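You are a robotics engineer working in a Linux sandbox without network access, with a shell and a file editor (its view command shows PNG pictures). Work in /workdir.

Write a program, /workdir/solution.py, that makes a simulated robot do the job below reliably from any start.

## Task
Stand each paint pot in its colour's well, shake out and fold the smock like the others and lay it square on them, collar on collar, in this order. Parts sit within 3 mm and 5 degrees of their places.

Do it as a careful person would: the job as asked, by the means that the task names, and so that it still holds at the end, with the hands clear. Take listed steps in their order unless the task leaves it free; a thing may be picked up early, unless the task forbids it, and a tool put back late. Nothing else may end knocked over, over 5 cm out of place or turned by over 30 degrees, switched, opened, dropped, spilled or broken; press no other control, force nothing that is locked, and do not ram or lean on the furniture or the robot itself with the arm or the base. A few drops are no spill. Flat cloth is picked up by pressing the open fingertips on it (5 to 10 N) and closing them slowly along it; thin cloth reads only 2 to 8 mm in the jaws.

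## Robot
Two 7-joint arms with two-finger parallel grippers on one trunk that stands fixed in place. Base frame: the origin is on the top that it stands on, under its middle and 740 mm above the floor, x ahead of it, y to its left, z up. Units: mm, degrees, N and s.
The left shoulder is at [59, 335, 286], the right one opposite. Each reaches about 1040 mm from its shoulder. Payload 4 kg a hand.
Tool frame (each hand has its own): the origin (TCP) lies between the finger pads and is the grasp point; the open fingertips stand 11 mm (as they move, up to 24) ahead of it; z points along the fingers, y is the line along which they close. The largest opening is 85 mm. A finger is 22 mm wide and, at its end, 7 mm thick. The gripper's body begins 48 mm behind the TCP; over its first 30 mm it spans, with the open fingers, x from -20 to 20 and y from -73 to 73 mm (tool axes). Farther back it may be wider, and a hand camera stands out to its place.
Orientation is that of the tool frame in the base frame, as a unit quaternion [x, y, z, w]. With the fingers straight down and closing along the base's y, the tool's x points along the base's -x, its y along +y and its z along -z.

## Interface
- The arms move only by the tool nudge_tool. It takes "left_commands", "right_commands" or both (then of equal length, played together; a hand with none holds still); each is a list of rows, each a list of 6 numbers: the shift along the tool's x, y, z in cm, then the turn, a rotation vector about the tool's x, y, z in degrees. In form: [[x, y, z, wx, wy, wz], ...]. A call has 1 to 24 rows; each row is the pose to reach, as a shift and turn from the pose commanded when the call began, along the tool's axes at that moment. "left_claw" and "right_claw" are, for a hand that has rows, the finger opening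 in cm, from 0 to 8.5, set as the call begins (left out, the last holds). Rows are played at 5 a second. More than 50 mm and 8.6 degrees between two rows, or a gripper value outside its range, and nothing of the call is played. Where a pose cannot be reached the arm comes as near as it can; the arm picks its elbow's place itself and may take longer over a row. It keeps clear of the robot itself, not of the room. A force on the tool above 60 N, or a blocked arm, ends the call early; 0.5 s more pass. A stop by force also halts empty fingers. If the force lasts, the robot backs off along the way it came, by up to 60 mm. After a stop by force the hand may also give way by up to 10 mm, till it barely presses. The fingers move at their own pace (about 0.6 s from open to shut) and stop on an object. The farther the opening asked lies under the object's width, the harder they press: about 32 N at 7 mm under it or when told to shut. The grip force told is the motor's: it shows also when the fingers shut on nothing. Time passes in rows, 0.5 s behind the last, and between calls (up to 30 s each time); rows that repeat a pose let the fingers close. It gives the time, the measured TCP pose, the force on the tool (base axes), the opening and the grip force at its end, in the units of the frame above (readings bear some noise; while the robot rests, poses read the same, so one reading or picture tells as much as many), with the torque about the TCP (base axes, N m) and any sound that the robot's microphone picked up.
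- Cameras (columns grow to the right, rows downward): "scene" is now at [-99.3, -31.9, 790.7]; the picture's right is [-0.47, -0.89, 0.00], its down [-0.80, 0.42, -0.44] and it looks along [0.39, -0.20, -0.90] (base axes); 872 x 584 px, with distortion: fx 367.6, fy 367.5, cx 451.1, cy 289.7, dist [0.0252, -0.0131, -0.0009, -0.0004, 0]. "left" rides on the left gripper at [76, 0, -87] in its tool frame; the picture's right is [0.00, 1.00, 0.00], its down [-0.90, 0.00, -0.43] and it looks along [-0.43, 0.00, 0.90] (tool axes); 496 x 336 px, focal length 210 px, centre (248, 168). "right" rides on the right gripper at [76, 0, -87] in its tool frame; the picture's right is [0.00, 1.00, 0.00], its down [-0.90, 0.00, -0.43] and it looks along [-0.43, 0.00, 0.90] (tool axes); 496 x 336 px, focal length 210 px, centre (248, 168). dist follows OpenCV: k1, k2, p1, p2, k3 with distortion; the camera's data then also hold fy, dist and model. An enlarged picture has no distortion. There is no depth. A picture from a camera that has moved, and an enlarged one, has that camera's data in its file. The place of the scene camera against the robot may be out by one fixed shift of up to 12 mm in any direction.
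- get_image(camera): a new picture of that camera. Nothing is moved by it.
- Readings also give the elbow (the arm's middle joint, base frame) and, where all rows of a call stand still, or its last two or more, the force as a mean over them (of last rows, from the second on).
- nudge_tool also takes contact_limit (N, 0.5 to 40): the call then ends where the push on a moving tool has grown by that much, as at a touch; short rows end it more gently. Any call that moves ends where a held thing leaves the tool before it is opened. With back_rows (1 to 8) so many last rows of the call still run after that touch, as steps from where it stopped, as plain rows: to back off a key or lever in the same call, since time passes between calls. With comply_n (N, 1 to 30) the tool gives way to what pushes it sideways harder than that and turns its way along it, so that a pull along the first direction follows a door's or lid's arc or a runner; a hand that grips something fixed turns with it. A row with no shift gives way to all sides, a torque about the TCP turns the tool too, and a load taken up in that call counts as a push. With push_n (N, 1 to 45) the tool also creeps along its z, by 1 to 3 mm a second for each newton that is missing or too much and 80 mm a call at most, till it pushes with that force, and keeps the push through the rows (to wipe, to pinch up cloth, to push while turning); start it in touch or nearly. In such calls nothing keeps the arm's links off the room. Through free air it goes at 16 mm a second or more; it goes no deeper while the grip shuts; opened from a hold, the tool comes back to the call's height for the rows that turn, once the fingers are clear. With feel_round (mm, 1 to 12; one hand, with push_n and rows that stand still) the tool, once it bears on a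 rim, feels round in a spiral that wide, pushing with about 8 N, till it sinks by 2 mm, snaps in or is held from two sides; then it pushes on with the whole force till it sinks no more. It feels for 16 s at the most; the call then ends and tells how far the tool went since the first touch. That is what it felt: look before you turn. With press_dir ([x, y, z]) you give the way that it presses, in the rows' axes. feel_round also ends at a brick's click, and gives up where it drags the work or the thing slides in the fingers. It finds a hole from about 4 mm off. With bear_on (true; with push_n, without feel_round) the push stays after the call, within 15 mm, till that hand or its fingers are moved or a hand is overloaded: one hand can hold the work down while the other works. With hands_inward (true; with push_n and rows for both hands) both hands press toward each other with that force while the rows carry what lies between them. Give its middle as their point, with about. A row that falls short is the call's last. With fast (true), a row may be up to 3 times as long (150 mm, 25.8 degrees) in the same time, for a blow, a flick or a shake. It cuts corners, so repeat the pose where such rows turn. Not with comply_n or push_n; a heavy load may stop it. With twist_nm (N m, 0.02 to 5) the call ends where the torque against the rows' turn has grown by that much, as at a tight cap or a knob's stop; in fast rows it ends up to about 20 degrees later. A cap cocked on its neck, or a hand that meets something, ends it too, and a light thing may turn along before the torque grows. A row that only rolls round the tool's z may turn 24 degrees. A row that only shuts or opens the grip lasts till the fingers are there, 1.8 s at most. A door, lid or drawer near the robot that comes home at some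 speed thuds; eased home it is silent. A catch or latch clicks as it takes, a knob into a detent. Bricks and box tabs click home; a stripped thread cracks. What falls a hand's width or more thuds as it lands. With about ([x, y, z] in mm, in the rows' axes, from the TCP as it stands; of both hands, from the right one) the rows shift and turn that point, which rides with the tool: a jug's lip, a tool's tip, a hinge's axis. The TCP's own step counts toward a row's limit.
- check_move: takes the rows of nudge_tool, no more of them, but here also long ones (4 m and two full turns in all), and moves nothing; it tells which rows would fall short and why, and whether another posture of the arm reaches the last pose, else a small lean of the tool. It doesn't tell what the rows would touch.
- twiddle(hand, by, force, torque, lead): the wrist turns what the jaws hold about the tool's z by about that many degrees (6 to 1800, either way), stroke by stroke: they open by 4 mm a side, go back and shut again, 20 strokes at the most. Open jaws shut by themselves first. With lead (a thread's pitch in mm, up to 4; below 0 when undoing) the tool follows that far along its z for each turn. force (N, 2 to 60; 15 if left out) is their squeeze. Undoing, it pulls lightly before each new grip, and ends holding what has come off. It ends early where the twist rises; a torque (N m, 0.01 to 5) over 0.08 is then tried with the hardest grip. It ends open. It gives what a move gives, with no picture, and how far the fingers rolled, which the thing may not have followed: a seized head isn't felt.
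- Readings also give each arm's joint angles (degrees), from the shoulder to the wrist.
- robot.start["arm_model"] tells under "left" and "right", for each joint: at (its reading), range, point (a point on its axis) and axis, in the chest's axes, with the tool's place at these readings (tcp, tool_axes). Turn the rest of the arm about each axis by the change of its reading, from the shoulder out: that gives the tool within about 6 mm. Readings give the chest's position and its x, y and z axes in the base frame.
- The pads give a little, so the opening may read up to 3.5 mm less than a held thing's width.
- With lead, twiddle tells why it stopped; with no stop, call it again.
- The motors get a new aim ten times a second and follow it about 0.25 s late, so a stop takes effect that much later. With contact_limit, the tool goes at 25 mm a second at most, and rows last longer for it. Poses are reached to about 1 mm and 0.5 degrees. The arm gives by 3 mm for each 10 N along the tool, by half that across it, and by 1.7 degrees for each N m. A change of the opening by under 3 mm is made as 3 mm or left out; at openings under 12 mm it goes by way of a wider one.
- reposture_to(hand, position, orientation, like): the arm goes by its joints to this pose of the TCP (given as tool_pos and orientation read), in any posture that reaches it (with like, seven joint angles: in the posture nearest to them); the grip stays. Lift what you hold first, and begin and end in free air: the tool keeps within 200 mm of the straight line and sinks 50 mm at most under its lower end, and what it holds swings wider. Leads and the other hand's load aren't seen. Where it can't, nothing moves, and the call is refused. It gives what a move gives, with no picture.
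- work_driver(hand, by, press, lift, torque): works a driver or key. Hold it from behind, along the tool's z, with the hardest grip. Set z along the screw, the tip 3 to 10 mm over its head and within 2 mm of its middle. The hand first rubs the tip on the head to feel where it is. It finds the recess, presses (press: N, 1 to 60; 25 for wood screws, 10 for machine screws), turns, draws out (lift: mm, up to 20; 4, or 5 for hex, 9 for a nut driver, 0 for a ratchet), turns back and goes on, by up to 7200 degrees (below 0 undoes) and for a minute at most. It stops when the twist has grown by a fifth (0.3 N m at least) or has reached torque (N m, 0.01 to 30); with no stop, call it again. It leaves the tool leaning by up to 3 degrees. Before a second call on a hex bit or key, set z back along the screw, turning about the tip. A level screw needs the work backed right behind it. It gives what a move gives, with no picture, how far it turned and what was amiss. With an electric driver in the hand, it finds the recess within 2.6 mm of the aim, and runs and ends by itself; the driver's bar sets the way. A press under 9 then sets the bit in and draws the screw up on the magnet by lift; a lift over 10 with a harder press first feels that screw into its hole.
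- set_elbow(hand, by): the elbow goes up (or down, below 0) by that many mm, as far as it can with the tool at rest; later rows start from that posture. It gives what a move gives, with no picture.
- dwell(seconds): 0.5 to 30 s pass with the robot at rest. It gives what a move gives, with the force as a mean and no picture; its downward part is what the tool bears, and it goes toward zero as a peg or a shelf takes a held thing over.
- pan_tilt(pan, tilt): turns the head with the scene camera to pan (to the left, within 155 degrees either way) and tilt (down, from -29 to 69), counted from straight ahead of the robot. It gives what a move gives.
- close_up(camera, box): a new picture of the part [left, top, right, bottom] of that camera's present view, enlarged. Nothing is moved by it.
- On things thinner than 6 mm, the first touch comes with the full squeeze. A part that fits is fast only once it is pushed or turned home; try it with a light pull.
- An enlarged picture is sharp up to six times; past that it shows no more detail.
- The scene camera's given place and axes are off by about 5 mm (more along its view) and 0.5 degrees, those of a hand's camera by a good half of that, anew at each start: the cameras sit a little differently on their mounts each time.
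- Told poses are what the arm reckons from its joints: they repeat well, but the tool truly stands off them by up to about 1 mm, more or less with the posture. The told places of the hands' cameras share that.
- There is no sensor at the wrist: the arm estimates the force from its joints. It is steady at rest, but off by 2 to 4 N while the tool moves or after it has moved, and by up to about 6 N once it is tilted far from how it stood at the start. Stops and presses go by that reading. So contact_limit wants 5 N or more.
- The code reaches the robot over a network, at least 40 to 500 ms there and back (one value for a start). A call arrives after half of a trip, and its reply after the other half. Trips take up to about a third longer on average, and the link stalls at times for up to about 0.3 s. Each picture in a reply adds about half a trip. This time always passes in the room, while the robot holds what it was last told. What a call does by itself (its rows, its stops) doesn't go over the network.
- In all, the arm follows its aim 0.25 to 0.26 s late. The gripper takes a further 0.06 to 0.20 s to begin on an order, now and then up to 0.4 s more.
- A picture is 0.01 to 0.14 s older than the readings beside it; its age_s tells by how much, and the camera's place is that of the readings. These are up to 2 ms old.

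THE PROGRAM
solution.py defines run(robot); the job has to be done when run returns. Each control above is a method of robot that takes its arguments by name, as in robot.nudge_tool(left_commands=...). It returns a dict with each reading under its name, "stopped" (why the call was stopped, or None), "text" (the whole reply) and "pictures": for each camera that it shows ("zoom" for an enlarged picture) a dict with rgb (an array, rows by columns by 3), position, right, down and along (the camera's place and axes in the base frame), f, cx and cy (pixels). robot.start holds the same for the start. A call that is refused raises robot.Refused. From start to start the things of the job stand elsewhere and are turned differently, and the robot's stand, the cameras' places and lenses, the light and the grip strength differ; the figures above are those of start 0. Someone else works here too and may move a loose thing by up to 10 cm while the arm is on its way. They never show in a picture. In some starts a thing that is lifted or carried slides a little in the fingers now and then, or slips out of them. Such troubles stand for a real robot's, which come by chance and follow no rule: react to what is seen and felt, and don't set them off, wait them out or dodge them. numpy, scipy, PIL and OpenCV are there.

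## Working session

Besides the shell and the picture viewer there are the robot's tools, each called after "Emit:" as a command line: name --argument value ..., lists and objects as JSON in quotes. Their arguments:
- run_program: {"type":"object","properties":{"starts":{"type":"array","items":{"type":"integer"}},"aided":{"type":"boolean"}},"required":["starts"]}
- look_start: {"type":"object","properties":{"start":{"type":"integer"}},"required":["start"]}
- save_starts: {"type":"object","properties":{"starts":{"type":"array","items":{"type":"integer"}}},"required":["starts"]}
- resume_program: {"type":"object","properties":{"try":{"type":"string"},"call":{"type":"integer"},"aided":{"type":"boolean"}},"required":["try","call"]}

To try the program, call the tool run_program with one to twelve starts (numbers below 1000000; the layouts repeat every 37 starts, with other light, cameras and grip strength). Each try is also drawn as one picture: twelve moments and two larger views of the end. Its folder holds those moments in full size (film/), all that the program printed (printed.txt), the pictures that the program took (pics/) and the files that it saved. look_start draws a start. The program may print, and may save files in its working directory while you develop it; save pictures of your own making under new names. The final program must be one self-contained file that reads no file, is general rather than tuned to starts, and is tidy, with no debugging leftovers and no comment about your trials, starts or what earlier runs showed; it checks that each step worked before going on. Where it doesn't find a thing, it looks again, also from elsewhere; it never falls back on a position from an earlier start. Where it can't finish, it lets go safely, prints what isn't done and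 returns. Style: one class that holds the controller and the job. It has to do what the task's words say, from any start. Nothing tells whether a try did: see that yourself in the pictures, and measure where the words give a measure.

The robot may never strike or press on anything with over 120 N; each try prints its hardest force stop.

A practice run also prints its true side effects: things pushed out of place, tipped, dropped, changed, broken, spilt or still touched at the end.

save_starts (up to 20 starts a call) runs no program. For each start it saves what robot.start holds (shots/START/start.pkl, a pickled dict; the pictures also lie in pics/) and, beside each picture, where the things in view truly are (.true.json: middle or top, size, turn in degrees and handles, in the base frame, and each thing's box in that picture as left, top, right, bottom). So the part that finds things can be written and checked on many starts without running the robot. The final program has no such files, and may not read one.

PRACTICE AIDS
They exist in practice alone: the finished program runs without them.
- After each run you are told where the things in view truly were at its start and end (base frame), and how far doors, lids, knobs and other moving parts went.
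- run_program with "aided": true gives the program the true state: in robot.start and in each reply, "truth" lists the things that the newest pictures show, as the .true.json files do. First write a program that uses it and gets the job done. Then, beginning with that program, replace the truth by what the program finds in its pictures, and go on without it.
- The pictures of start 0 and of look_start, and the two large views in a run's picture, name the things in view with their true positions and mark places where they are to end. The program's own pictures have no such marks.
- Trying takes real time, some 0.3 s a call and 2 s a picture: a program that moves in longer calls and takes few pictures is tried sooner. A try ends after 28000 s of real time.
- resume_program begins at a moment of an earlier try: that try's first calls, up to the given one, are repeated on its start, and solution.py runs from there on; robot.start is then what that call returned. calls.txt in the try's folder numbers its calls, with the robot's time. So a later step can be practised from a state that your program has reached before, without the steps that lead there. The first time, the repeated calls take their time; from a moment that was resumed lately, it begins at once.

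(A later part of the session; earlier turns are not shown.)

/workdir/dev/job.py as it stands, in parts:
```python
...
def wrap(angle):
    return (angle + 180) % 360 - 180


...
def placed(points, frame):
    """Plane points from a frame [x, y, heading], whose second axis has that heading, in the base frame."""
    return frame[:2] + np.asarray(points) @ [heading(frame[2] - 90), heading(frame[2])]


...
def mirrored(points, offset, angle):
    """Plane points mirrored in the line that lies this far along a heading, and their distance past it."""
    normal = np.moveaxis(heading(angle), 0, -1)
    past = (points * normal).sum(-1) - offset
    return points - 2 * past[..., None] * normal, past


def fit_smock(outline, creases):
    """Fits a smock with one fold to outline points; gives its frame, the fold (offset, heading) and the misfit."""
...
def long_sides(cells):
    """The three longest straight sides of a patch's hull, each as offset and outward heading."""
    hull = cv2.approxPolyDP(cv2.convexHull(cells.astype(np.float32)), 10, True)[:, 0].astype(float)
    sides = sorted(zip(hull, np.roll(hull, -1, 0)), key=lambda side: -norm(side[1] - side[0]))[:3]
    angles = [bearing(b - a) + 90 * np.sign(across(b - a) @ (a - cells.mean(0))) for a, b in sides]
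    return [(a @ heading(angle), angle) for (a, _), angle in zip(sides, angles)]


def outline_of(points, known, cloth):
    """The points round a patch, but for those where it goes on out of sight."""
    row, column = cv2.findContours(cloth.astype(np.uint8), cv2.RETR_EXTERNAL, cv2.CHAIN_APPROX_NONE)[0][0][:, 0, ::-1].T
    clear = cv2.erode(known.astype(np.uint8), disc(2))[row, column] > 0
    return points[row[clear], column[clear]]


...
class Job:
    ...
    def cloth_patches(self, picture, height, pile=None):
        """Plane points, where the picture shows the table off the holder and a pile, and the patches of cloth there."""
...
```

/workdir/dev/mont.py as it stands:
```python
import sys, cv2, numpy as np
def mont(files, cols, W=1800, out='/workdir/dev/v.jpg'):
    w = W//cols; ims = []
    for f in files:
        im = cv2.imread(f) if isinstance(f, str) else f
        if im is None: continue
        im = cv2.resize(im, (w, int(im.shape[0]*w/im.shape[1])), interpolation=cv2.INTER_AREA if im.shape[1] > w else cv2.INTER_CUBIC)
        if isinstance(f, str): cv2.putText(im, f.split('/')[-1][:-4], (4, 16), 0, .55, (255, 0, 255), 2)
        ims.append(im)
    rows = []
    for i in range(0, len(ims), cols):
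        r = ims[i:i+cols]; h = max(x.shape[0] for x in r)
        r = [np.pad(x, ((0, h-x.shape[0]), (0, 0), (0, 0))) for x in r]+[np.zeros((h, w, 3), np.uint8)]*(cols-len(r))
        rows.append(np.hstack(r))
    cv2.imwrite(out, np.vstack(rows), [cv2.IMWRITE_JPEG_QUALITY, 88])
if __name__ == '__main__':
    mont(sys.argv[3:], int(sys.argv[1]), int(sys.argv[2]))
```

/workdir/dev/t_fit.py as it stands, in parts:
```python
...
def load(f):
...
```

```bash
cd /workdir/dev; ls ../runs/040_start6/*.pkl | xargs -n1 basename | tr '\n' ' '; echo; ls ../runs/040_start22/*.pkl | xargs -n1 basename | tr '\n' ' '; awk '/NOTE folded \[375.2/{f=1} f{print; n++} n>110{exit}' ../runs/040_start6/log.txt | cut -c1-200
```

```text
129_pile.pkl 134_smock.pkl 144_tail.pkl 161_smock.pkl 181_smock.pkl 201_smock.pkl 213_smock.pkl 228_smock.pkl 230_pile.pkl 237_pile.pkl 244_pile.pkl 252_pile.pkl 254_smock.pkl 262_pile.pkl 266_smock.pkl 277_tail.pkl 283_smock.pkl 293_tail.pkl 299_smock.pkl 310_tail.pkl 316_smock.pkl 326_tail.pkl 345_smock.pkl 356_tail.pkl 373_smock.pkl 393_smock.pkl 413_smock.pkl 433_smock.pkl 446_smock.pkl 460_smock.pkl 462_pile.pkl 469_pile.pkl 476_pile.pkl 484_pile.pkl 486_smock.pkl 494_pile.pkl 496_pile.pkl 498_pile.pkl 500_pile.pkl memo_135.pkl memo_162.pkl memo_182.pkl memo_202.pkl memo_214.pkl memo_255.pkl memo_267.pkl memo_284.pkl memo_300.pkl memo_317.pkl memo_346.pkl memo_374.pkl memo_394.pkl memo_414.pkl memo_434.pkl memo_447.pkl memo_487.pkl 
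173_pile.pkl 178_smock.pkl 189_tail.pkl 205_smock.pkl 220_smock.pkl 235_smock.pkl 247_tail.pkl 264_smock.pkl 287_smock.pkl 308_smock.pkl 323_smock.pkl 337_smock.pkl 339_pile.pkl 347_pile.pkl 350_smock.pkl 364_final.pkl 375_pile.pkl 377_pile.pkl 380_pile.pkl 383_pile.pkl memo_179.pkl memo_206.pkl memo_221.pkl memo_236.pkl memo_265.pkl memo_288.pkl memo_309.pkl memo_324.pkl memo_351.pkl memo_365.pkl NOTE folded [375.2 124.8 -45. ] [176.8 214.3] neck 5 bulge 1 fill 0.95
[229] nudge_tool  real=2.8/1374 t=489.9  right_claw=8.5
      R n=13 [ 655.6 -310.7  437.9  -45.    13.5   -3.6] w=84.9 F=[0.0, -1.0, -0.5] q=[11, 33, 19, 34, -8, 100, -43]
[230] get_image right real=1.0/1375
NOTE pile [ 751.3 -328.2 -148. ] (220.37351989746094, 190.16360473632812)
[231] nudge_tool  real=2.7/1378 t=494.1  right_claw=0.0
      R n=10 [ 827.1 -449.3  121.4  -58.7   16.2   -8.7] w=0.0 F=[0.4, -0.9, -0.4] q=[0, 61, 22, 39, -14, 64, -47]
[232] nudge_tool  real=1.6/1380 t=496.2  
      R n=2 [ 826.2 -449.3   37.   -58.7   14.    -8.4] w=0.0 F=[-0.2, -1.6, 0.0] q=[0, 68, 21, 40, -14, 59, -47]
[233] nudge_tool  real=2.3/1382 t=499.0  contact_limit=10
      R n=4 [ 826.8 -449.5    9.1  -58.6   12.    -8.3] w=0.0 F=[-0.6, -1.6, -0.6] q=[-1, 72, 21, 35, -14, 62, -48]
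[234] nudge_tool  real=3.6/1386 t=502.4  
      R n=9 [ 756.5 -338.     8.1  -57.8    4.5   -6.7] w=0.0 F=[-0.3, -1.3, 0.2] q=[10, 66, 20, 48, -13, 64, -54]
[235] nudge_tool  real=2.3/1388 t=505.1  
      R n=5 [ 774.1 -362.5  170.7  -58.     8.1   -6.7] w=0.0 F=[-0.3, -0.5, 0.2] q=[6, 57, 21, 37, -12, 79, -53]
[236] nudge_tool  real=2.4/1390 t=508.5  right_claw=8.5
      R n=9 [ 613.8 -225.5  436.2  -45.7   11.6   -2.6] w=84.9 F=[0.9, -0.2, 0.0] q=[22, 30, 19, 40, -6, 100, -53]
[237] get_image right real=0.7/1391
NOTE pile [ 691.1 -232.4 -147.5] (219.96556091308594, 189.13356018066406)
[238] nudge_tool  real=2.9/1394 t=512.0  right_claw=8.5
      R n=10 [ 768.2 -352.3  121.7  -57.7    4.3   -6.7] w=84.9 F=[0.1, -0.9, 1.8] q=[7, 62, 22, 35, -13, 80, -53]
[239] nudge_tool  real=1.8/1396 t=513.6  
      R n=3 [ 766.4 -352.8   19.1  -57.7    4.    -6.7] w=84.9 F=[-0.4, -1.0, 0.1] q=[8, 67, 21, 43, -14, 68, -53]
[240] nudge_tool  real=3.1/1399 t=516.4  contact_limit=10
      R n=4 [ 767.5 -353.6   -8.   -57.7    4.1   -6.7] w=84.9 F=[-0.8, -1.1, 0.3] q=[8, 69, 21, 44, -14, 65, -53]
[241] nudge_tool  real=5.5/1404 t=519.6  
      R n=11 [ 635.3 -279.1   -9.4  -44.8    5.7   -5.6] w=84.9 F=[0.9, -0.8, -0.1] q=[18, 52, 17, 85, -11, 40, -45]
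[242] nudge_tool  real=2.7/1407 t=522.5  
      R n=6 [ 656.9 -300.3  168.5  -45.3    5.8   -6. ] w=84.9 F=[-0.3, -0.8, -0.3] q=[17, 41, 20, 71, -7, 65, -45]
[243] nudge_tool  real=2.9/1410 t=525.7  right_claw=8.5
      R n=8 [ 532.2 -175.1  443.9  -45.5    3.6   -3.6] w=84.9 F=[-0.6, -0.7, 0.6] q=[30, 27, 19, 42, -5, 110, -60]
[244] get_image right real=0.9/1411
NOTE pile [ 567.7 -154.  -151.4] (215.00460815429688, 187.949462890625)
[245] nudge_tool  real=6.0/1417 t=532.8  right_claw=8.5
      R n=24 [499.1 -27.7 120.4 118.8   4.1  -6.8] w=84.9 F=[-0.1, -1.9, -0.1] q=[32, 40, -13, 81, 19, 62, 68]
[246] nudge_tool  real=1.2/1418 t=534.3  
      R n=3 [498.5 -27.7  20.8 118.9   3.6  -7. ] w=84.9 F=[-0.2, -0.8, -0.7] q=[33, 49, -12, 85, 21, 50, 64]
[247] nudge_tool  real=9.1/1427 t=536.4  contact_limit=10
      R n=4 [498.6 -27.9  -5.5 118.5   3.2  -7.1] w=85.2 F=[-2.2, -1.1, 5.2] q=[33, 51, -11, 85, 22, 48, 63]
[248] nudge_tool  real=22.8/1450 t=538.9  
      R n=7 [ 465.4 -108.   -11.6  134.3    6.2   -5.6] w=85.2 F=[-0.5, 0.7, 0.0] q=[27, 44, -12, 106, 32, 32, 72]
[249] nudge_tool  real=10.3/1460 t=541.1  
      R n=6 [444.  -85.8 169.4 134.8   5.4  -5.6] w=84.9 F=[-0.3, -0.1, -0.9] q=[24, 27, -20, 96, 20, 60, 82]
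[250] nudge_tool  real=5.8/1466 t=546.8  right_claw=8.5
      R n=24 [ 528.2 -170.8  433.1  -37.6    3.7   -3.6] w=84.9 F=[-0.7, -0.2, -1.0] q=[28, 26, 14, 46, -2, 106, -54]
[251] nudge_tool  real=1.5/1467 t=547.9  right_claw=8.5
      R n=1 [ 532.4 -174.3  442.4  -45.5    3.4   -3.7] w=84.9 F=[-0.7, -1.0, -1.1] q=[28, 27, 15, 42, -3, 109, -61]
[252] get_image right real=0.6/1468
NOTE pile [ 567.1 -183.4 -144.2] (219.211669921875, 195.15780639648438)
[253] nudge_tool  real=3.0/1471 t=552.0  right_claw=8.5
      R n=13 [428.9  33.5 442.8  45.2   4.    3.5] w=84.9 F=[-0.6, -0.8, -1.2] q=[42, 28, -6, 40, 3, 106, -1]
[254] get_image right real=0.7/1472
NOTE paint 121
NOTE folded [379.9  97.1 -50.2] [175.7 205.5] neck 2 bulge 3 fill 0.95
[255] nudge_tool  real=1.3/1473 t=553.7  
      R n=1 [429.   33.1 443.   45.    3.9   3.6] w=84.9 F=[-0.6, -1.0, -1.2] q=[42, 28, -6, 40, 3, 106, -1]
[256] nudge_tool  real=2.7/1476 t=557.2  right_claw=8.5
      R n=13 [483.  -67.4 119.2 125.7   4.6  -6.6] w=84.9 F=[0.0, -0.2, 0.7] q=[27, 36, -16, 90, 21, 58, 74]
[257] nudge_tool  real=1.3/1477 t=558.9  
      R n=3 [482.2 -67.5  21.  125.6   4.5  -6.6] w=84.9 F=[-0.7, -0.5, -0.4] q=[29, 45, -13, 95, 25, 44, 69]
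[258] nudge_tool  real=6.4/1484 t=561.0  contact_limit=10
      R n=4 [484.1 -66.1  -5.5 126.3   4.4  -6.5] w=85.2 F=[-1.4, -0.7, 5.2] q=[29, 48, -12, 95, 26, 41, 68]
[259] nudge_tool  real=34.5/1518 t=565.2  
      R n=17 [ 685.2 -224.5   -8.8  122.     4.3   -6.7] w=86.5 F=[-4.1, 1.2, 6.2] q=[7, 60, -14, 66, 24, 55, 94]
[260] nudge_tool  real=10.8/1529 t=567.1  
      R n=5 [ 671.4 -203.1  167.3  121.8    4.5   -6.8] w=84.9 F=[-0.6, -1.6, -1.6] q=[8, 48, -17, 58, 21, 75, 96]
[261] nudge_tool  real=4.8/1534 t=572.8  right_claw=8.5
      R n=24 [ 656.  -311.   436.5  -45.7   13.4   -3.4] w=84.9 F=[-1.5, -0.1, -0.3] q=[9, 33, 14, 34, -4, 100, -45]
[262] get_image right real=0.9/1535
NOTE pile [ 732.3 -327.5 -150.5] (215.97528076171875, 196.44436645507812)
[263] nudge_tool  real=4.1/1539 t=577.0  right_claw=8.5
      R n=13 [423.7   2.9 442.1  45.    3.5   3.6] w=84.9 F=[-0.1, -1.5, 0.1] q=[38, 24, -9, 48, 4, 104, 0]
[264] get_image right real=1.2/1540
[265] nudge_tool  real=3.1/1543 t=580.3  right_claw=8.5
      R n=5 [ 557.2 -166.2  443.2   44.5    3.8    3.5] w=84.9 F=[-1.5, -1.9, 0.3] q=[14, 30, -6, 37, 1, 109, 25]
[266] get_image right real=0.8/1544
NOTE paint 130
[267] nudge_tool  real=2.7/1547 t=582.7  
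      R n=1 [ 557.2 -166.2  443.2   44.5    3.8    3.5] w=84.9 F=[-1.5, -1.8, 0.4] q=[14, 30, -6, 37, 1, 109, 25]
NOTE fit [ 739.2 -102.7  252. ] [693.8 -16.7] misfit 7.0 panel -39 slant -179 area 373 True False
NOTE pinch {'right': array([510.2, -51.9,   7. , 304.3,   0. ,  -0. ])}
[268] nudge_tool  real=8.1/1556 t=588.5  right_claw=4.5
      R n=18 [510.2 -53.1  28.2 -55.4   0.1  -0.1] w=45.0 F=[0.3, -0.6, 1.4] q=[39, 46, 13, 88, -12, 47, -77]
[269] nudge_tool  real=12.9/1568 t=590.3  contact_limit=10
      R n=3 [509.6 -51.2   7.4 -55.5   0.1  -0.1] w=45.3 F=[-2.3, 0.4, 1.5] q=[39, 48, 12, 89, -13, 45, -77]
[270] nudge_tool  real=15.6/1584 t=591.8  push_n=7
      R n=3 [510.  -51.6   3.4 -55.9  -0.1  -0.1] w=45.3 F=[-0.9, 0.7, 2.8] q=[39, 48, 12, 89, -13, 44, -77]
[271] nudge_tool  real=12.4/1596 t=593.2  push_n=7
      R n=3 [510.4 -51.2   1.2 -55.9  -0.1  -0.1] w=45.3 F=[-1.3, 0.9, 5.9] q=[39, 49, 12, 89, -13, 44, -77]
[272] nudge_tool  real=23.5/1620 t=595.8  right_claw=0.0 push_n=7
      R n=2 [509.8 -52.2   2.8 -55.9  -0.4  -0.2] w=8.4 F=[-2.9, -2.2, 6.7] q=[39, 49, 12, 88, -13, 45, -77]
[273] nudge_tool  real=50.8/1671 t=602.2  
      R n=24 [426.7  -0.7 616.7  42.2  23.9  21.4] w=7.1 F=[-0.5, -1.8, -1.3] q=[38, 10, -6, 41, 2, 97, 0]
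[274] nudge_tool  real=15.4/1686 t=604.3  
      R n=6 [361.6 183.  601.   14.9  19.3  32.5] w=7.1 F=[-0.7, -1.7, -1.7] q=[56, 18, -7, 37, 4, 87, -46]
[275] nudge_tool  real=39.6/1726 t=609.9  
      R n=19 [ 682.2 -227.1  196.2  -45.5    0.     0.4] w=6.8 F=[-0.2, -0.3, 0.5] q=[12, 49, 10, 47, -8, 84, -51]
[276] nudge_tool  real=25.2/1751 t=613.5  left_claw=8.5
      L n=13 [422.   45.3 330.9 -45.6   3.7  -3.6] w=85.2 F=[-0.6, 0.8, -0.2] q=[49, 16, 16, 79, -5, 80, 12]
[277] get_image left real=3.4/1754
[278] nudge_tool  real=28.7/1783 t=617.6  left_claw=8.5
      L n=13 [396.8 581.5 331.2  36.5   0.1  -0.2] w=85.2 F=[-0.4, 1.3, -1.3] q=[-1, 18, 51, 82, -14, 87, 15]
[279] nudge_tool  real=34.7/1818 t=622.1  
      R n=14 [ 405.4 -190.    69.8  -45.5    0.     0.4] w=6.8 F=[-1.3, -0.2, 0.4] q=[28, 27, 8, 118, -7, 35, -60]
[280] nudge_tool  real=10.8/1828 t=623.8  right_claw=3.0
      R n=2 [ 405.4 -190.    69.9  -45.5    0.     0.4] w=30.1 F=[-1.3, -0.2, 0.5] q=[28, 27, 8, 118, -7, 35, -60]
[281] nudge_tool  real=12.1/1841 t=625.7  
      R n=5 [ 405.6 -190.2  180.7  -45.5    0.2    0.4] w=30.1 F=[-1.2, 0.1, -0.3] q=[29, 15, 10, 109, -4, 56, -63]
[282] nudge_tool  real=12.6/1853 t=629.4  right_claw=8.5
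      R n=14 [ 474.5 -122.2  442.1   45.     3.4    3.4] w=85.2 F=[-0.1, -0.7, -1.5] q=[23, 19, -4, 54, 0, 102, 18]
[283] get_image right real=1.0/1854
```

```bash
cd /workdir/dev; python show.py 4 1800 '040_start22/205_smock' '040_start22/264_smock' '040_start22/287_smock' '040_start22/308_smock' '040_start22/323_smock' '040_start22/337_smock' '040_start6/413_smock' '040_start6/433_smock' '040_start6/446_smock' '040_start6/460_smock' '040_start6/201_smock' '040_start6/213_smock'
```

```text
(no output)
```

View /workdir/dev/v.jpg

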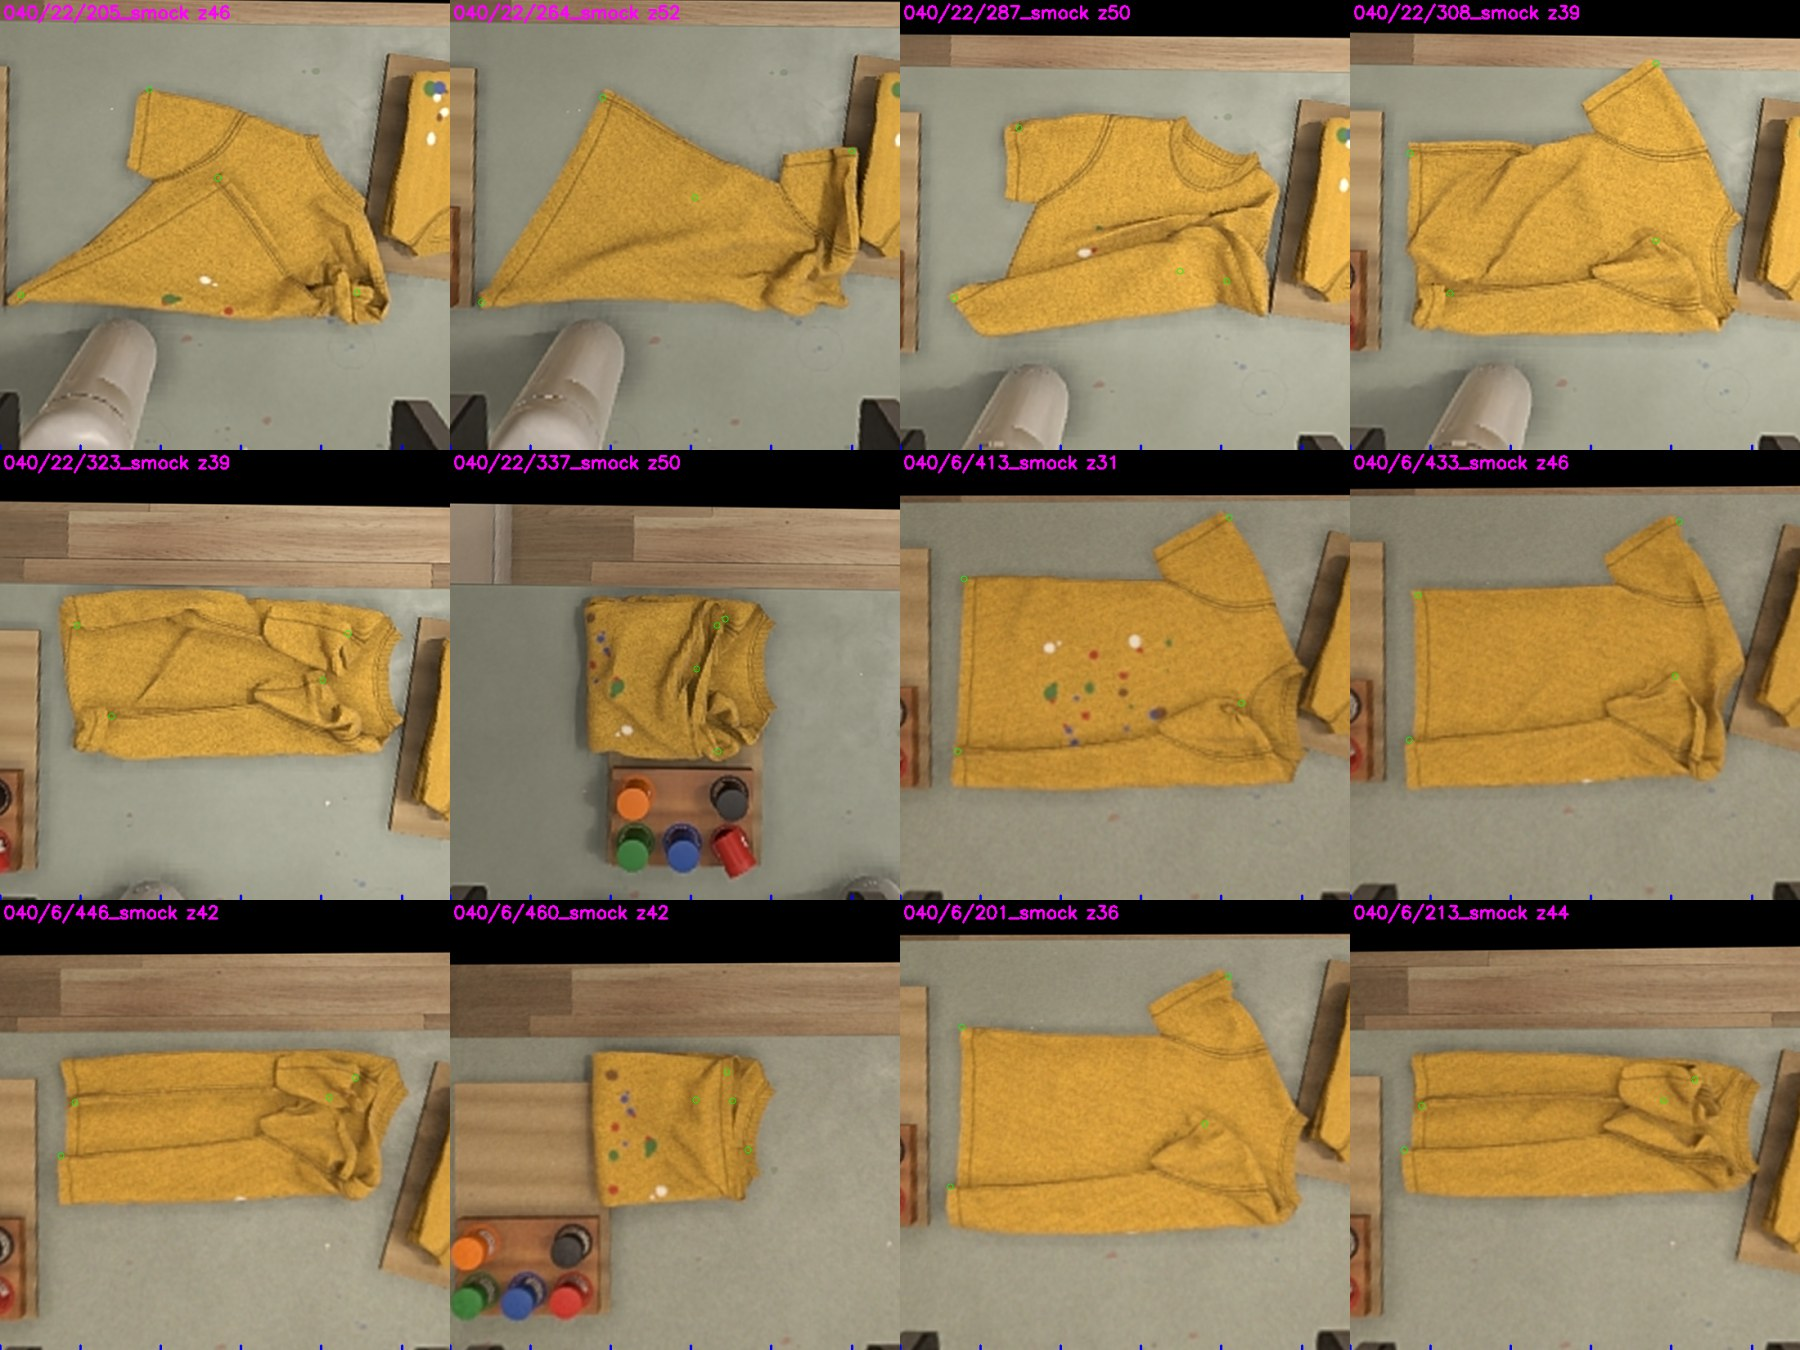

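```bash
cd /workdir/dev; awk '/NOTE fit \[  11.1/{f=1} f{print; n++} n>75{exit}' ../runs/040_start22/log.txt | cut -c1-230; python - <<'E'
import glob,pickle
for r in ('040_start22','040_start34','040_start24','040_start9','040_start1'):
    last=None
    for f in sorted(glob.glob(f'/workdir/runs/{r}/[0-9]*.pkl'),key=lambda f:int(f.split('/')[-1].split('_')[0])):
        p=pickle.load(open(f,'rb'))
        s=[(t['centre'],t.get('yaw')) for t in p['truth'] if 'holder' in t['name']],[(t['centre'],t['tilt']) for t in p['truth'] if t['name']=='paint pot' and t['tilt']]
        if s[0] and s!=last: print(f[14:],s); last=s
E
```

```text
NOTE fit [  11.1 -293.8  312. ] [-142.  -183.4] misfit 4.5 panel 29 slant -45 area 805 False False
NOTE pinch {'left': array([ 138.3, -205.3,    7. ,  312. ,   16.1,  -17.8]), 'right': array([ 375.6, -411.1,    7. ,  277. ,    0. ,   -0. ])}
[207] reposture_to  real=2.9/638 t=335.3  hand=right
      R n=0 [ 443.1 -502.1  330.5  -24.1   -0.1    0. ] w=85.3 F=[-2.0, -0.5, -0.2] q=[-23, 15, 1, 80, 0, 85, 0]
[208] nudge_tool  real=5.3/644 t=340.4  left_claw=3.0 right_claw=3.0
      L n=19 [ 141.2 -205.4   27.2  -47.8   16.2  -17.4] w=29.9 F=[-1.8, -0.2, -2.3] q=[90, 41, -2, 108, 55, 22, -94]
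      R n=19 [ 375.7 -411.9   28.8  -82.9   -0.2   -0.2] w=30.4 F=[-1.7, 1.2, 1.0] q=[-11, 29, 5, 128, -6, 23, -62]
[209] nudge_tool  real=4.5/648 t=341.6 stopped in row 2 (left hand): the force on the tool changed by as much as was asked; the commanded pose now lies on the row's line, as far along as the tool got contact_limit=10
      L n=3 [ 140.7 -206.    25.4  -47.8   16.4  -17.5] w=29.9 F=[-4.1, 0.4, -1.1] q=[90, 42, -2, 108, 55, 22, -94]
      R n=3 [ 376.2 -411.3   22.6  -83.2    0.1    0.1] w=30.4 F=[-1.4, -0.5, 0.6] q=[-11, 30, 5, 129, -7, 21, -62]
   SHORT {'left': array([ 138.3, -205.3,    7. ,  312. ,   16.1,  -17.8]), 'right': array([ 375.6, -411.1,    7. ,  277. ,    0. ,   -0. ])}
[210] nudge_tool  real=3.3/651 t=342.8  push_n=7
      L n=3 [ 141.2 -207.2   24.9  -47.8   16.7  -17.4] w=30.4 F=[-4.9, 1.0, 7.8] q=[90, 42, -2, 108, 55, 22, -94]
      R n=3 [ 376.1 -411.1   16.9  -83.2   -0.1    0.1] w=30.4 F=[-1.0, 0.0, 1.1] q=[-11, 31, 4, 129, -7, 20, -61]
[211] nudge_tool  real=2.3/654 t=343.9  push_n=7
      L n=3 [ 141.3 -206.3   25.   -47.9   16.5  -17.4] w=29.9 F=[-4.6, 0.1, 4.7] q=[90, 42, -2, 108, 55, 22, -94]
      R n=3 [ 376.5 -411.2   12.3  -83.2   -0.1    0.1] w=30.4 F=[-0.1, -0.3, 1.1] q=[-12, 32, 4, 129, -7, 19, -61]
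[212] nudge_tool  real=3.3/657 t=345.1  push_n=7
      L n=3 [ 141.5 -206.7   24.9  -47.9   16.6  -17.3] w=30.4 F=[-5.2, 0.5, 6.7] q=[90, 42, -2, 108, 55, 22, -94]
      R n=3 [ 376.  -410.9    7.9  -83.2   -0.1    0.1] w=30.4 F=[0.3, -1.2, 1.6] q=[-12, 33, 4, 129, -7, 18, -61]
[213] nudge_tool  real=4.0/661 t=346.3  push_n=7
      L n=3 [ 141.6 -206.5   25.   -47.9   16.5  -17.4] w=30.4 F=[-5.6, 0.5, 5.8] q=[90, 42, -2, 108, 55, 22, -94]
      R n=3 [ 376.4 -411.1    4.8  -83.2   -0.1    0.1] w=30.4 F=[-0.8, 0.1, 1.7] q=[-12, 33, 4, 129, -8, 18, -61]
[214] nudge_tool  real=6.6/667 t=347.4  push_n=7
      L n=3 [ 141.4 -206.7   24.9  -47.9   16.5  -17.4] w=30.4 F=[-5.0, 0.5, 6.3] q=[90, 42, -2, 108, 55, 22, -94]
      R n=3 [ 376.3 -411.2    1.7  -83.2   -0.1    0.1] w=30.4 F=[-0.4, -0.5, 3.5] q=[-12, 34, 4, 129, -8, 17, -61]
[215] nudge_tool  real=19.2/687 t=350.2  left_claw=0.0 right_claw=0.0 push_n=7
      L n=2 [ 143.6 -211.2   13.8  -47.9   16.5  -17.3] w=0.5 F=[-3.3, -0.5, 5.6] q=[90, 43, -1, 107, 56, 21, -94]
      R n=2 [ 375.4 -411.3    2.1  -83.4   -0.2   -0. ] w=2.3 F=[-3.1, -1.1, 6.6] q=[-12, 34, 4, 129, -8, 18, -61]
[216] nudge_tool  real=10.4/697 t=352.1  left_claw=3.0 right_claw=3.0
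      L n=2 [ 142.1 -213.6   15.9  -48.    16.6  -17.2] w=29.9 F=[-4.0, -4.1, 0.9] q=[90, 43, -2, 106, 55, 22, -94]
      R n=2 [ 375.5 -411.2    2.1  -83.4   -0.     0.2] w=29.9 F=[-0.1, 0.6, 2.0] q=[-12, 34, 4, 129, -8, 17, -61]
[217] nudge_tool  real=6.0/703 t=353.8  
      L n=5 [ 146.5 -208.5  120.   -47.8   16.   -17.8] w=30.4 F=[-2.7, 1.1, -0.9] q=[81, 32, -13, 104, 43, 35, -78]
      R n=5 [ 375.4 -410.7  109.3  -83.2    0.3    0. ] w=30.4 F=[-0.4, 0.7, -1.1] q=[-8, 17, 8, 124, -4, 39, -64]
[218] nudge_tool  real=3.4/707 t=358.3  left_claw=8.5
      L n=16 [475.8 274.8 331.8  -7.5   0.3   0.3] w=84.8 F=[0.1, -1.7, -0.3] q=[7, 15, -1, 80, 0, 85, 0]
[219] nudge_tool  real=2.8/709 t=361.9  right_claw=8.5
      R n=15 [ 224.6 -475.2  446.8   -0.2    2.     2.2] w=85.3 F=[-1.2, 0.0, -0.3] q=[-7, -14, 26, 87, 3, 105, 33]
[220] get_image right real=0.6/710
NOTE paint 33
[221] nudge_tool  real=0.7/711 t=362.8  
      R n=1 [ 224.1 -475.2  446.7    0.1    1.9    2.2] w=85.3 F=[-1.0, 0.8, -0.6] q=[-7, -14, 26, 87, 3, 105, 34]
NOTE fit [  15.5 -292.5  311.2] [-148.6 -183.9] misfit 4.7 panel 29 slant -45 area 798 False False
NOTE pinch {'left': array([ 141.8, -210.2,    7. ,  311.2,   15.8,  -18. ]), 'right': array([ 373.8, -413.5,    7. ,  276.2,    0. ,   -0. ])}
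[222] reposture_to  real=2.7/714 t=365.9  hand=right
      R n=0 [ 443.6 -502.4  330.   -24.2    0.     0.2] w=85.3 F=[-2.1, -0.5, 1.0] q=[-24, 15, 1, 80, 0, 85, 0]
[223] nudge_tool  real=4.9/719 t=371.7  left_claw=3.0 right_claw=3.0
      L n=19 [ 141.7 -211.    31.   -48.6   15.7  -18.2] w=30.4 F=[-2.4, -0.3, -0.2] q=[89, 41, -3, 108, 55, 22, -92]
      R n=19 [ 372.5 -414.4   29.4  -83.7    0.    -0.2] w=29.9 F=[-0.7, -0.5, 0.9] q=[-12, 29, 5, 129, -6, 22, -63]
[224] nudge_tool  real=1.4/721 t=373.0 stopped in row 3 (left hand): the force on the tool changed by as much as was asked; the commanded pose now lies on the row's line, as far along as the tool got contact_limit=10
      L n=3 [ 142.9 -211.6   27.2  -48.6   16.   -18.1] w=30.4 F=[-1.5, 0.3, 1.7] q=[90, 42, -2, 108, 55, 21, -93]
      R n=3 [ 373.5 -414.4   20.3  -83.7    0.    -0.2] w=29.9 F=[-0.9, 0.5, 0.1] q=[-12, 30, 4, 129, -6, 21, -62]
   SHORT {'left': array([ 141.8, -210.2,    7. ,  311.2,   15.8,  -18. ]), 'right': array([ 373.8, -413.5,    7. ,  276.2,    0. ,   -0. ])}
[225] nudge_tool  real=1.5/722 t=374.2  push_n=7
      L n=3 [ 142.8 -212.4   26.5  -48.7   15.9  -17.6] w=30.4 F=[-0.9, -0.4, 4.7] q=[89, 42, -3, 107, 54, 22, -91]
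      R n=3 [ 373.  -414.5   14.   -83.7    0.    -0.2] w=29.9 F=[-0.3, 0.4, 1.7] q=[-12, 32, 4, 129, -6, 19, -62]
[226] nudge_tool  real=3.2/725 t=375.3  push_n=7
      L n=3 [ 143.7 -213.1   26.2  -48.7   16.   -17.5] w=30.4 F=[-1.0, -0.8, 5.8] q=[89, 42, -3, 107, 54, 22, -91]
      R n=3 [ 373.3 -414.4    9.8  -83.7    0.    -0.2] w=29.9 F=[-1.3, -0.8, 1.5] q=[-12, 32, 4, 129, -6, 18, -62]
[227] nudge_tool  real=4.6/730 t=376.5  push_n=7
      L n=3 [ 144.5 -214.    25.8  -48.7   16.   -17.5] w=30.4 F=[-0.9, -1.0, 7.4] q=[88, 42, -3, 106, 54, 22, -91]
      R n=3 [ 373.7 -414.4    5.5  -83.7    0.    -0.2] w=29.9 F=[-2.0, 0.1, 1.1] q=[-12, 33, 4, 130, -6, 18, -62]
[228] nudge_tool  real=7.1/737 t=377.6  push_n=7
      L n=3 [ 144.7 -213.9   25.6  -48.7   16.   -17.5] w=30.4 F=[-0.6, -0.8, 7.1] q=[88, 42, -3, 106, 54, 22, -91]
      R n=3 [ 373.7 -414.3    1.6  -83.7    0.    -0.2] w=29.9 F=[-0.4, -0.1, 2.2] q=[-12, 34, 4, 130, -7, 17, -62]
[229] nudge_tool  real=6.8/744 t=378.8  push_n=7
      L n=3 [ 144.8 -214.4   25.4  -48.7   16.   -17.5] w=30.7 F=[0.1, -1.6, 8.0] q=[88, 42, -3, 106, 54, 22, -91]
      R n=3 [ 373.9 -414.3    1.3  -83.7   -0.1   -0.2] w=30.4 F=[-0.6, 0.2, 7.1] q=[-12, 34, 4, 130, -7, 17, -62]
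[230] nudge_tool  real=9.5/753 t=380.2  left_claw=0.0 right_claw=0.0 push_n=7
      L n=2 [ 144.8 -214.7   15.2  -48.6   15.6  -17.8] w=0.0 F=[-1.1, -0.7, -2.2] q=[89, 43, -2, 107, 56, 20, -93]
      R n=2 [ 372.9 -414.5    2.1  -83.8   -0.3   -0.3] w=2.3 F=[-2.5, -1.8, 6.7] q=[-12, 34, 4, 130, -7, 17, -62]
[231] nudge_tool  real=13.9/767 t=382.4  left_claw=3.0 right_claw=3.0
      L n=2 [ 144.8 -214.7   15.5  -48.6   15.6  -17.8] w=29.9 F=[-1.1, -0.7, -2.2] q=[89, 43, -2, 107, 56, 20, -93]
      R n=2 [ 372.8 -414.4    3.   -83.7   -0.1   -0.2] w=30.4 F=[-0.4, -0.6, -0.7] q=[-12, 33, 4, 130, -7, 17, -62]
[232] nudge_tool  real=6.4/774 t=384.7  
040_start22/189_tail.pkl ([([186.0, -84.0, 18.0], 90.0)], [])
040_start22/247_tail.pkl ([([187.0, -82.0, 18.0], 90.0)], [([152.0, -144.0, 41.0], 71)])
040_start34/143_tail.pkl ([([289.0, -86.0, 18.0], 89.0)], [])
040_start24/161_tail.pkl ([([192.0, 72.0, 18.0], 135.0)], [])
040_start24/307_tail.pkl ([([184.0, 77.0, 18.0], 137.0)], [])
040_start24/712_tail.pkl ([([184.0, 78.0, 18.0], 137.0)], [])
040_start9/153_tail.pkl ([([288.0, 216.0, 18.0], 90.0)], [])
040_start1/148_tail.pkl ([([288.0, 15.0, 18.0], 90.0)], [])
```

```bash
cd /workdir/dev; ls ../runs/040_start20/pics | tr '\n' ' ' | cut -c1-1500; python - <<'E'
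import cv2,numpy as np
ims=[cv2.resize(cv2.imread(f'/workdir/runs/040_start20/pics/{n}.png'),(500,400)) for n in ('066_right','067_zoom')]
cv2.imwrite('v.jpg',np.hstack(ims))
E
grep -h "NOTE seated" ../runs/0[234]*_start*/log.txt | python -c "
import sys,re,numpy as np
a=np.array([[float(x) for x in re.findall(r'-?\d+\.?\d*',l)] for l in sys.stdin]); print(len(a)); print(a[np.argsort(-np.abs(a[:,:3]).max(1))[:12]])"
```

```text
000_left.json 000_left.png 000_right.json 000_right.png 000_scene.json 000_scene.png 001_scene.json 001_scene.png 007_left.json 007_left.png 008_zoom.json 008_zoom.png 011_left.json 011_left.png 012_zoom.json 012_zoom.png 015_left.json 015_left.png 016_zoom.json 016_zoom.png 021_left.json 021_left.png 022_zoom.json 022_zoom.png 026_right.json 026_right.png 027_zoom.json 027_zoom.png 029_right.json 029_right.png 030_zoom.json 030_zoom.png 034_right.json 034_right.png 035_zoom.json 035_zoom.png 038_right.json 038_right.png 039_zoom.json 039_zoom.png 041_scene.json 041_scene.png 043_right.json 043_right.png 044_zoom.json 044_zoom.png 052_right.json 052_right.png 053_zoom.json 053_zoom.png 054_zoom.json 054_zoom.png 062_right.json 062_right.png 063_zoom.json 063_zoom.png 066_right.json 066_right.png 067_zoom.json 067_zoom.png 074_right.json 074_right.png 075_zoom.json 075_zoom.png 077_zoom.json 077_zoom.png 085_right.json 085_right.png 086_zoom.json 086_zoom.png 089_scene.json 089_scene.png 091_left.json 091_left.png 096_right.json 096_right.png 100_right.json 100_right.png 104_right.json 104_right.png 105_zoom.json 105_zoom.png 113_scene.json 113_scene.png 115_left.json 115_left.png 120_right.json 120_right.png 123_right.json 123_right.png 127_right.json 127_right.png 128_zoom.json 128_zoom.png 135_right.json 135_right.png 136_zoom.json 136_zoom.png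 137_zoom.json 137_zoom.png 145_right.json 145_right.png 146_zoom.json 146_zoom.png 148_right.json 148_right.png 149_zoom.json 149_z
225
[[  6.5    3.   -11.2    0.65]
 [  0.2    2.5    9.     0.64]
 [  8.8    4.9    2.8    0.68]
 [ -5.1    4.2    7.5    0.59]
 [  3.3   -1.4    5.8    0.64]
 [ -5.2   -4.9   -1.8    0.6 ]
 [ -3.1   -4.7    3.8    0.64]
 [ -1.1   -4.7    2.2    0.62]
 [  4.4    1.8    4.     0.63]
 [ -1.2   -0.2   -4.2    0.78]
 [ -1.1   -2.4   -4.2    0.83]
 [ -2.3   -0.4   -4.2    0.8 ]]
```

View /workdir/dev/v.jpg

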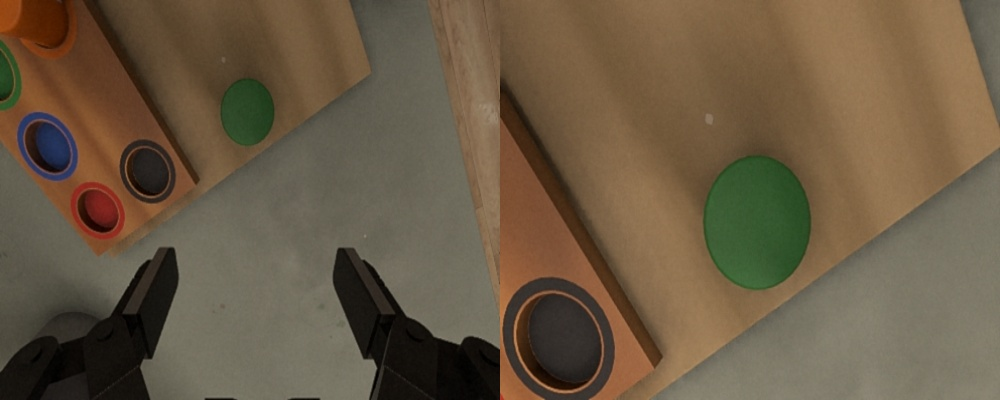

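```bash
cd /workdir/dev; python - <<'E'
import cv2,numpy as np
ims=[cv2.resize(cv2.imread(f'/workdir/runs/040_start20/pics/{n}.png'),(500,400)) for n in ('085_right','086_zoom')]
cv2.imwrite('v.jpg',np.hstack(ims))
E
grep -H "NOTE seated" ../runs/0[234]*_start*/log.txt | grep -E "\[ *(6.5|0.2|8.8|-5.1|3.3|-5.2|-3.1) +(3\.|2.5|4.9|4.2|-1.4|-4.9|-4.7) "; cat t_fit.py
```

```text
../runs/023_start0/log.txt:NOTE seated orange [0.2 2.5 9. ] 0.64
../runs/023_start0/log.txt:NOTE seated green [-3.1 -4.7  3.8] 0.64
../runs/023_start1/log.txt:NOTE seated green [8.8 4.9 2.8] 0.68
../runs/023_start4/log.txt:NOTE seated red [  6.5   3.  -11.2] 0.65
../runs/023_start4/log.txt:NOTE seated green [ 3.3 -1.4  5.8] 0.64
../runs/023_start4/log.txt:NOTE seated orange [-5.2 -4.9 -1.8] 0.6
../runs/040_start20/log.txt:NOTE seated green [-5.1  4.2  7.5] 0.59
import sys,glob,pickle,time
sys.path.insert(0,'/workdir/dev')
from job import *
from mont import mont
np.set_printoptions(precision=0,suppress=True,linewidth=200)
def load(f):
    p=pickle.load(open(f,'rb'))
    run=f.rsplit('/',1)[0]
    memos=sorted(glob.glob(run+'/memo_*.pkl'))
    j=Job.__new__(Job); j.__dict__.update(pickle.load(open(memos[-1],'rb'))); j.state=p['state']
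    cam='right'
    t=cv2.GaussianBlur(p['rgb'].astype(np.float32),(0,0),.7)/p['table'][cam]
    if p['rgb'].shape[:2]==(336,496) and abs(p['f']-210)<15: t[int(CLEAR_ROWS*len(t)):]=np.nan
    p['tones']=t
    return j,p
def view(j,p,centre,reach=330,z=8,step=1.2):
    a=np.arange(reach,-reach,-step)
    pts=centre+a[:,None,None]*j.forward+a[None,:,None]*j.leftward
    uv=project(p,lifted(pts,z)).astype(np.float32)
    im=cv2.remap(p['rgb'][...,::-1],uv[...,0],uv[...,1],cv2.INTER_CUBIC)
    px=lambda q:np.stack([(reach-(q-centre)@j.leftward)/step,(reach-(q-centre)@j.forward)/step],-1).round().astype(np.int32)
    return im,px
def dense(P,n=12):
    return np.vstack([np.linspace(a,b,n) for a,b in zip(P,np.roll(P,-1,0))])
FULL=np.vstack([HALF_OUTLINE,HALF_OUTLINE[::-1]*[-1,1]])
if __name__=='__main__':
    ims=[]
    for pat in sys.argv[3:]:
      for f in sorted(glob.glob('/workdir/runs/'+pat+'.pkl')):
        j,p=load(f)
        points,known,patches=j.cloth_patches(p,8,j.pile); cloth=patches[0]
        t=time.time()
        o=outline_of(points,known,cloth)
        frame,crease,misfit=fit_smock(o,long_sides(points[cloth]))
        print(f[14:],frame,np.array(crease),round(misfit,1),round(time.time()-t,1),'area',cloth.sum()*9//100)
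        im,px=view(j,p,points[cloth].mean(0))
        q=placed(dense(FULL),frame); m,past=mirrored(q,*crease); q=np.where(past[:,None]>0,m,q)
        for a in px(o): cv2.circle(im,tuple(a),1,(255,0,0),-1)
        for a in px(q): cv2.circle(im,tuple(a),2,(0,0,255),-1)
        for t in p['truth'] or []:
            if 'own_corners' in t:
                for a in px(np.array(t['own_corners'])[:,:2]): cv2.circle(im,tuple(a),5,(0,255,0),2)
        cv2.putText(im,f.split('runs/')[1][:-4].replace('_start','/')+f' {misfit:.1f}',(4,22),0,.7,(255,0,255),2); ims.append(im)
    mont(ims,int(sys.argv[1]),int(sys.argv[2]))
```

View /workdir/dev/v.jpg

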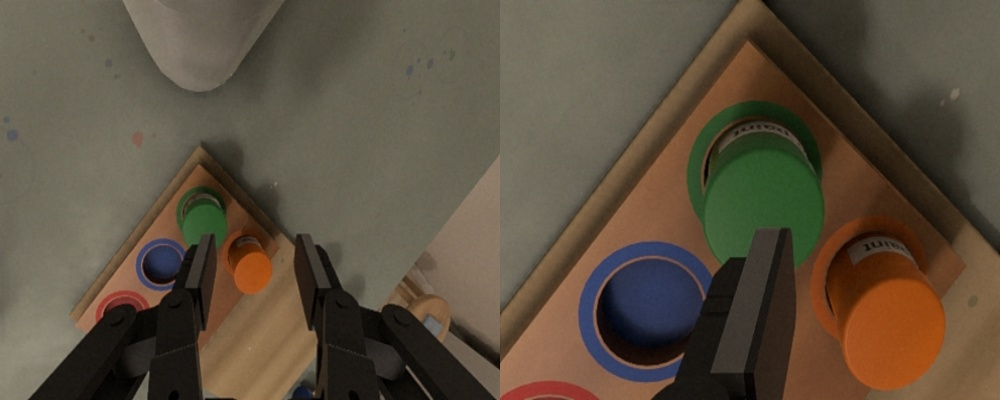

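```bash
cd /workdir/dev; cat > t_gate.py <<'E'
from t_fit import *
import os
rows=[]
for f in sorted(glob.glob('/workdir/runs/0[234]*_start*/*_smock.pkl')):
    if int(f.split('/')[3][:3])<29 or not glob.glob(f.rsplit('/',1)[0]+'/memo*'): continue
    j,p=load(f)
    if p.get('z',8)!=8: continue
    pile=p.get('pile',j.pile)
    points,known,patches=j.cloth_patches(p,8,pile)
    if not patches: continue
    cloth=patches[0]
    if cloth.sum()*9<92000: continue
    o=outline_of(points,known,cloth)
    frame,crease,misfit=fit_smock(o,long_sides(points[cloth]))
    panel=-mirrored(placed([0,200],frame),*crease)[1]; slant=wrap(crease[1]-frame[2]+90)
    if abs(slant)>20: continue
    rows.append(dict(f=f,frame=frame,crease=crease,misfit=misfit,panel=panel,slant=slant,o=o,cells=points[cloth]))
pickle.dump(rows,open('lays.pkl','wb')); print(len(rows))
E
time python t_gate.py
```

```text
47
real	0m33.223s
user	0m32.373s
sys	0m1.910s
```

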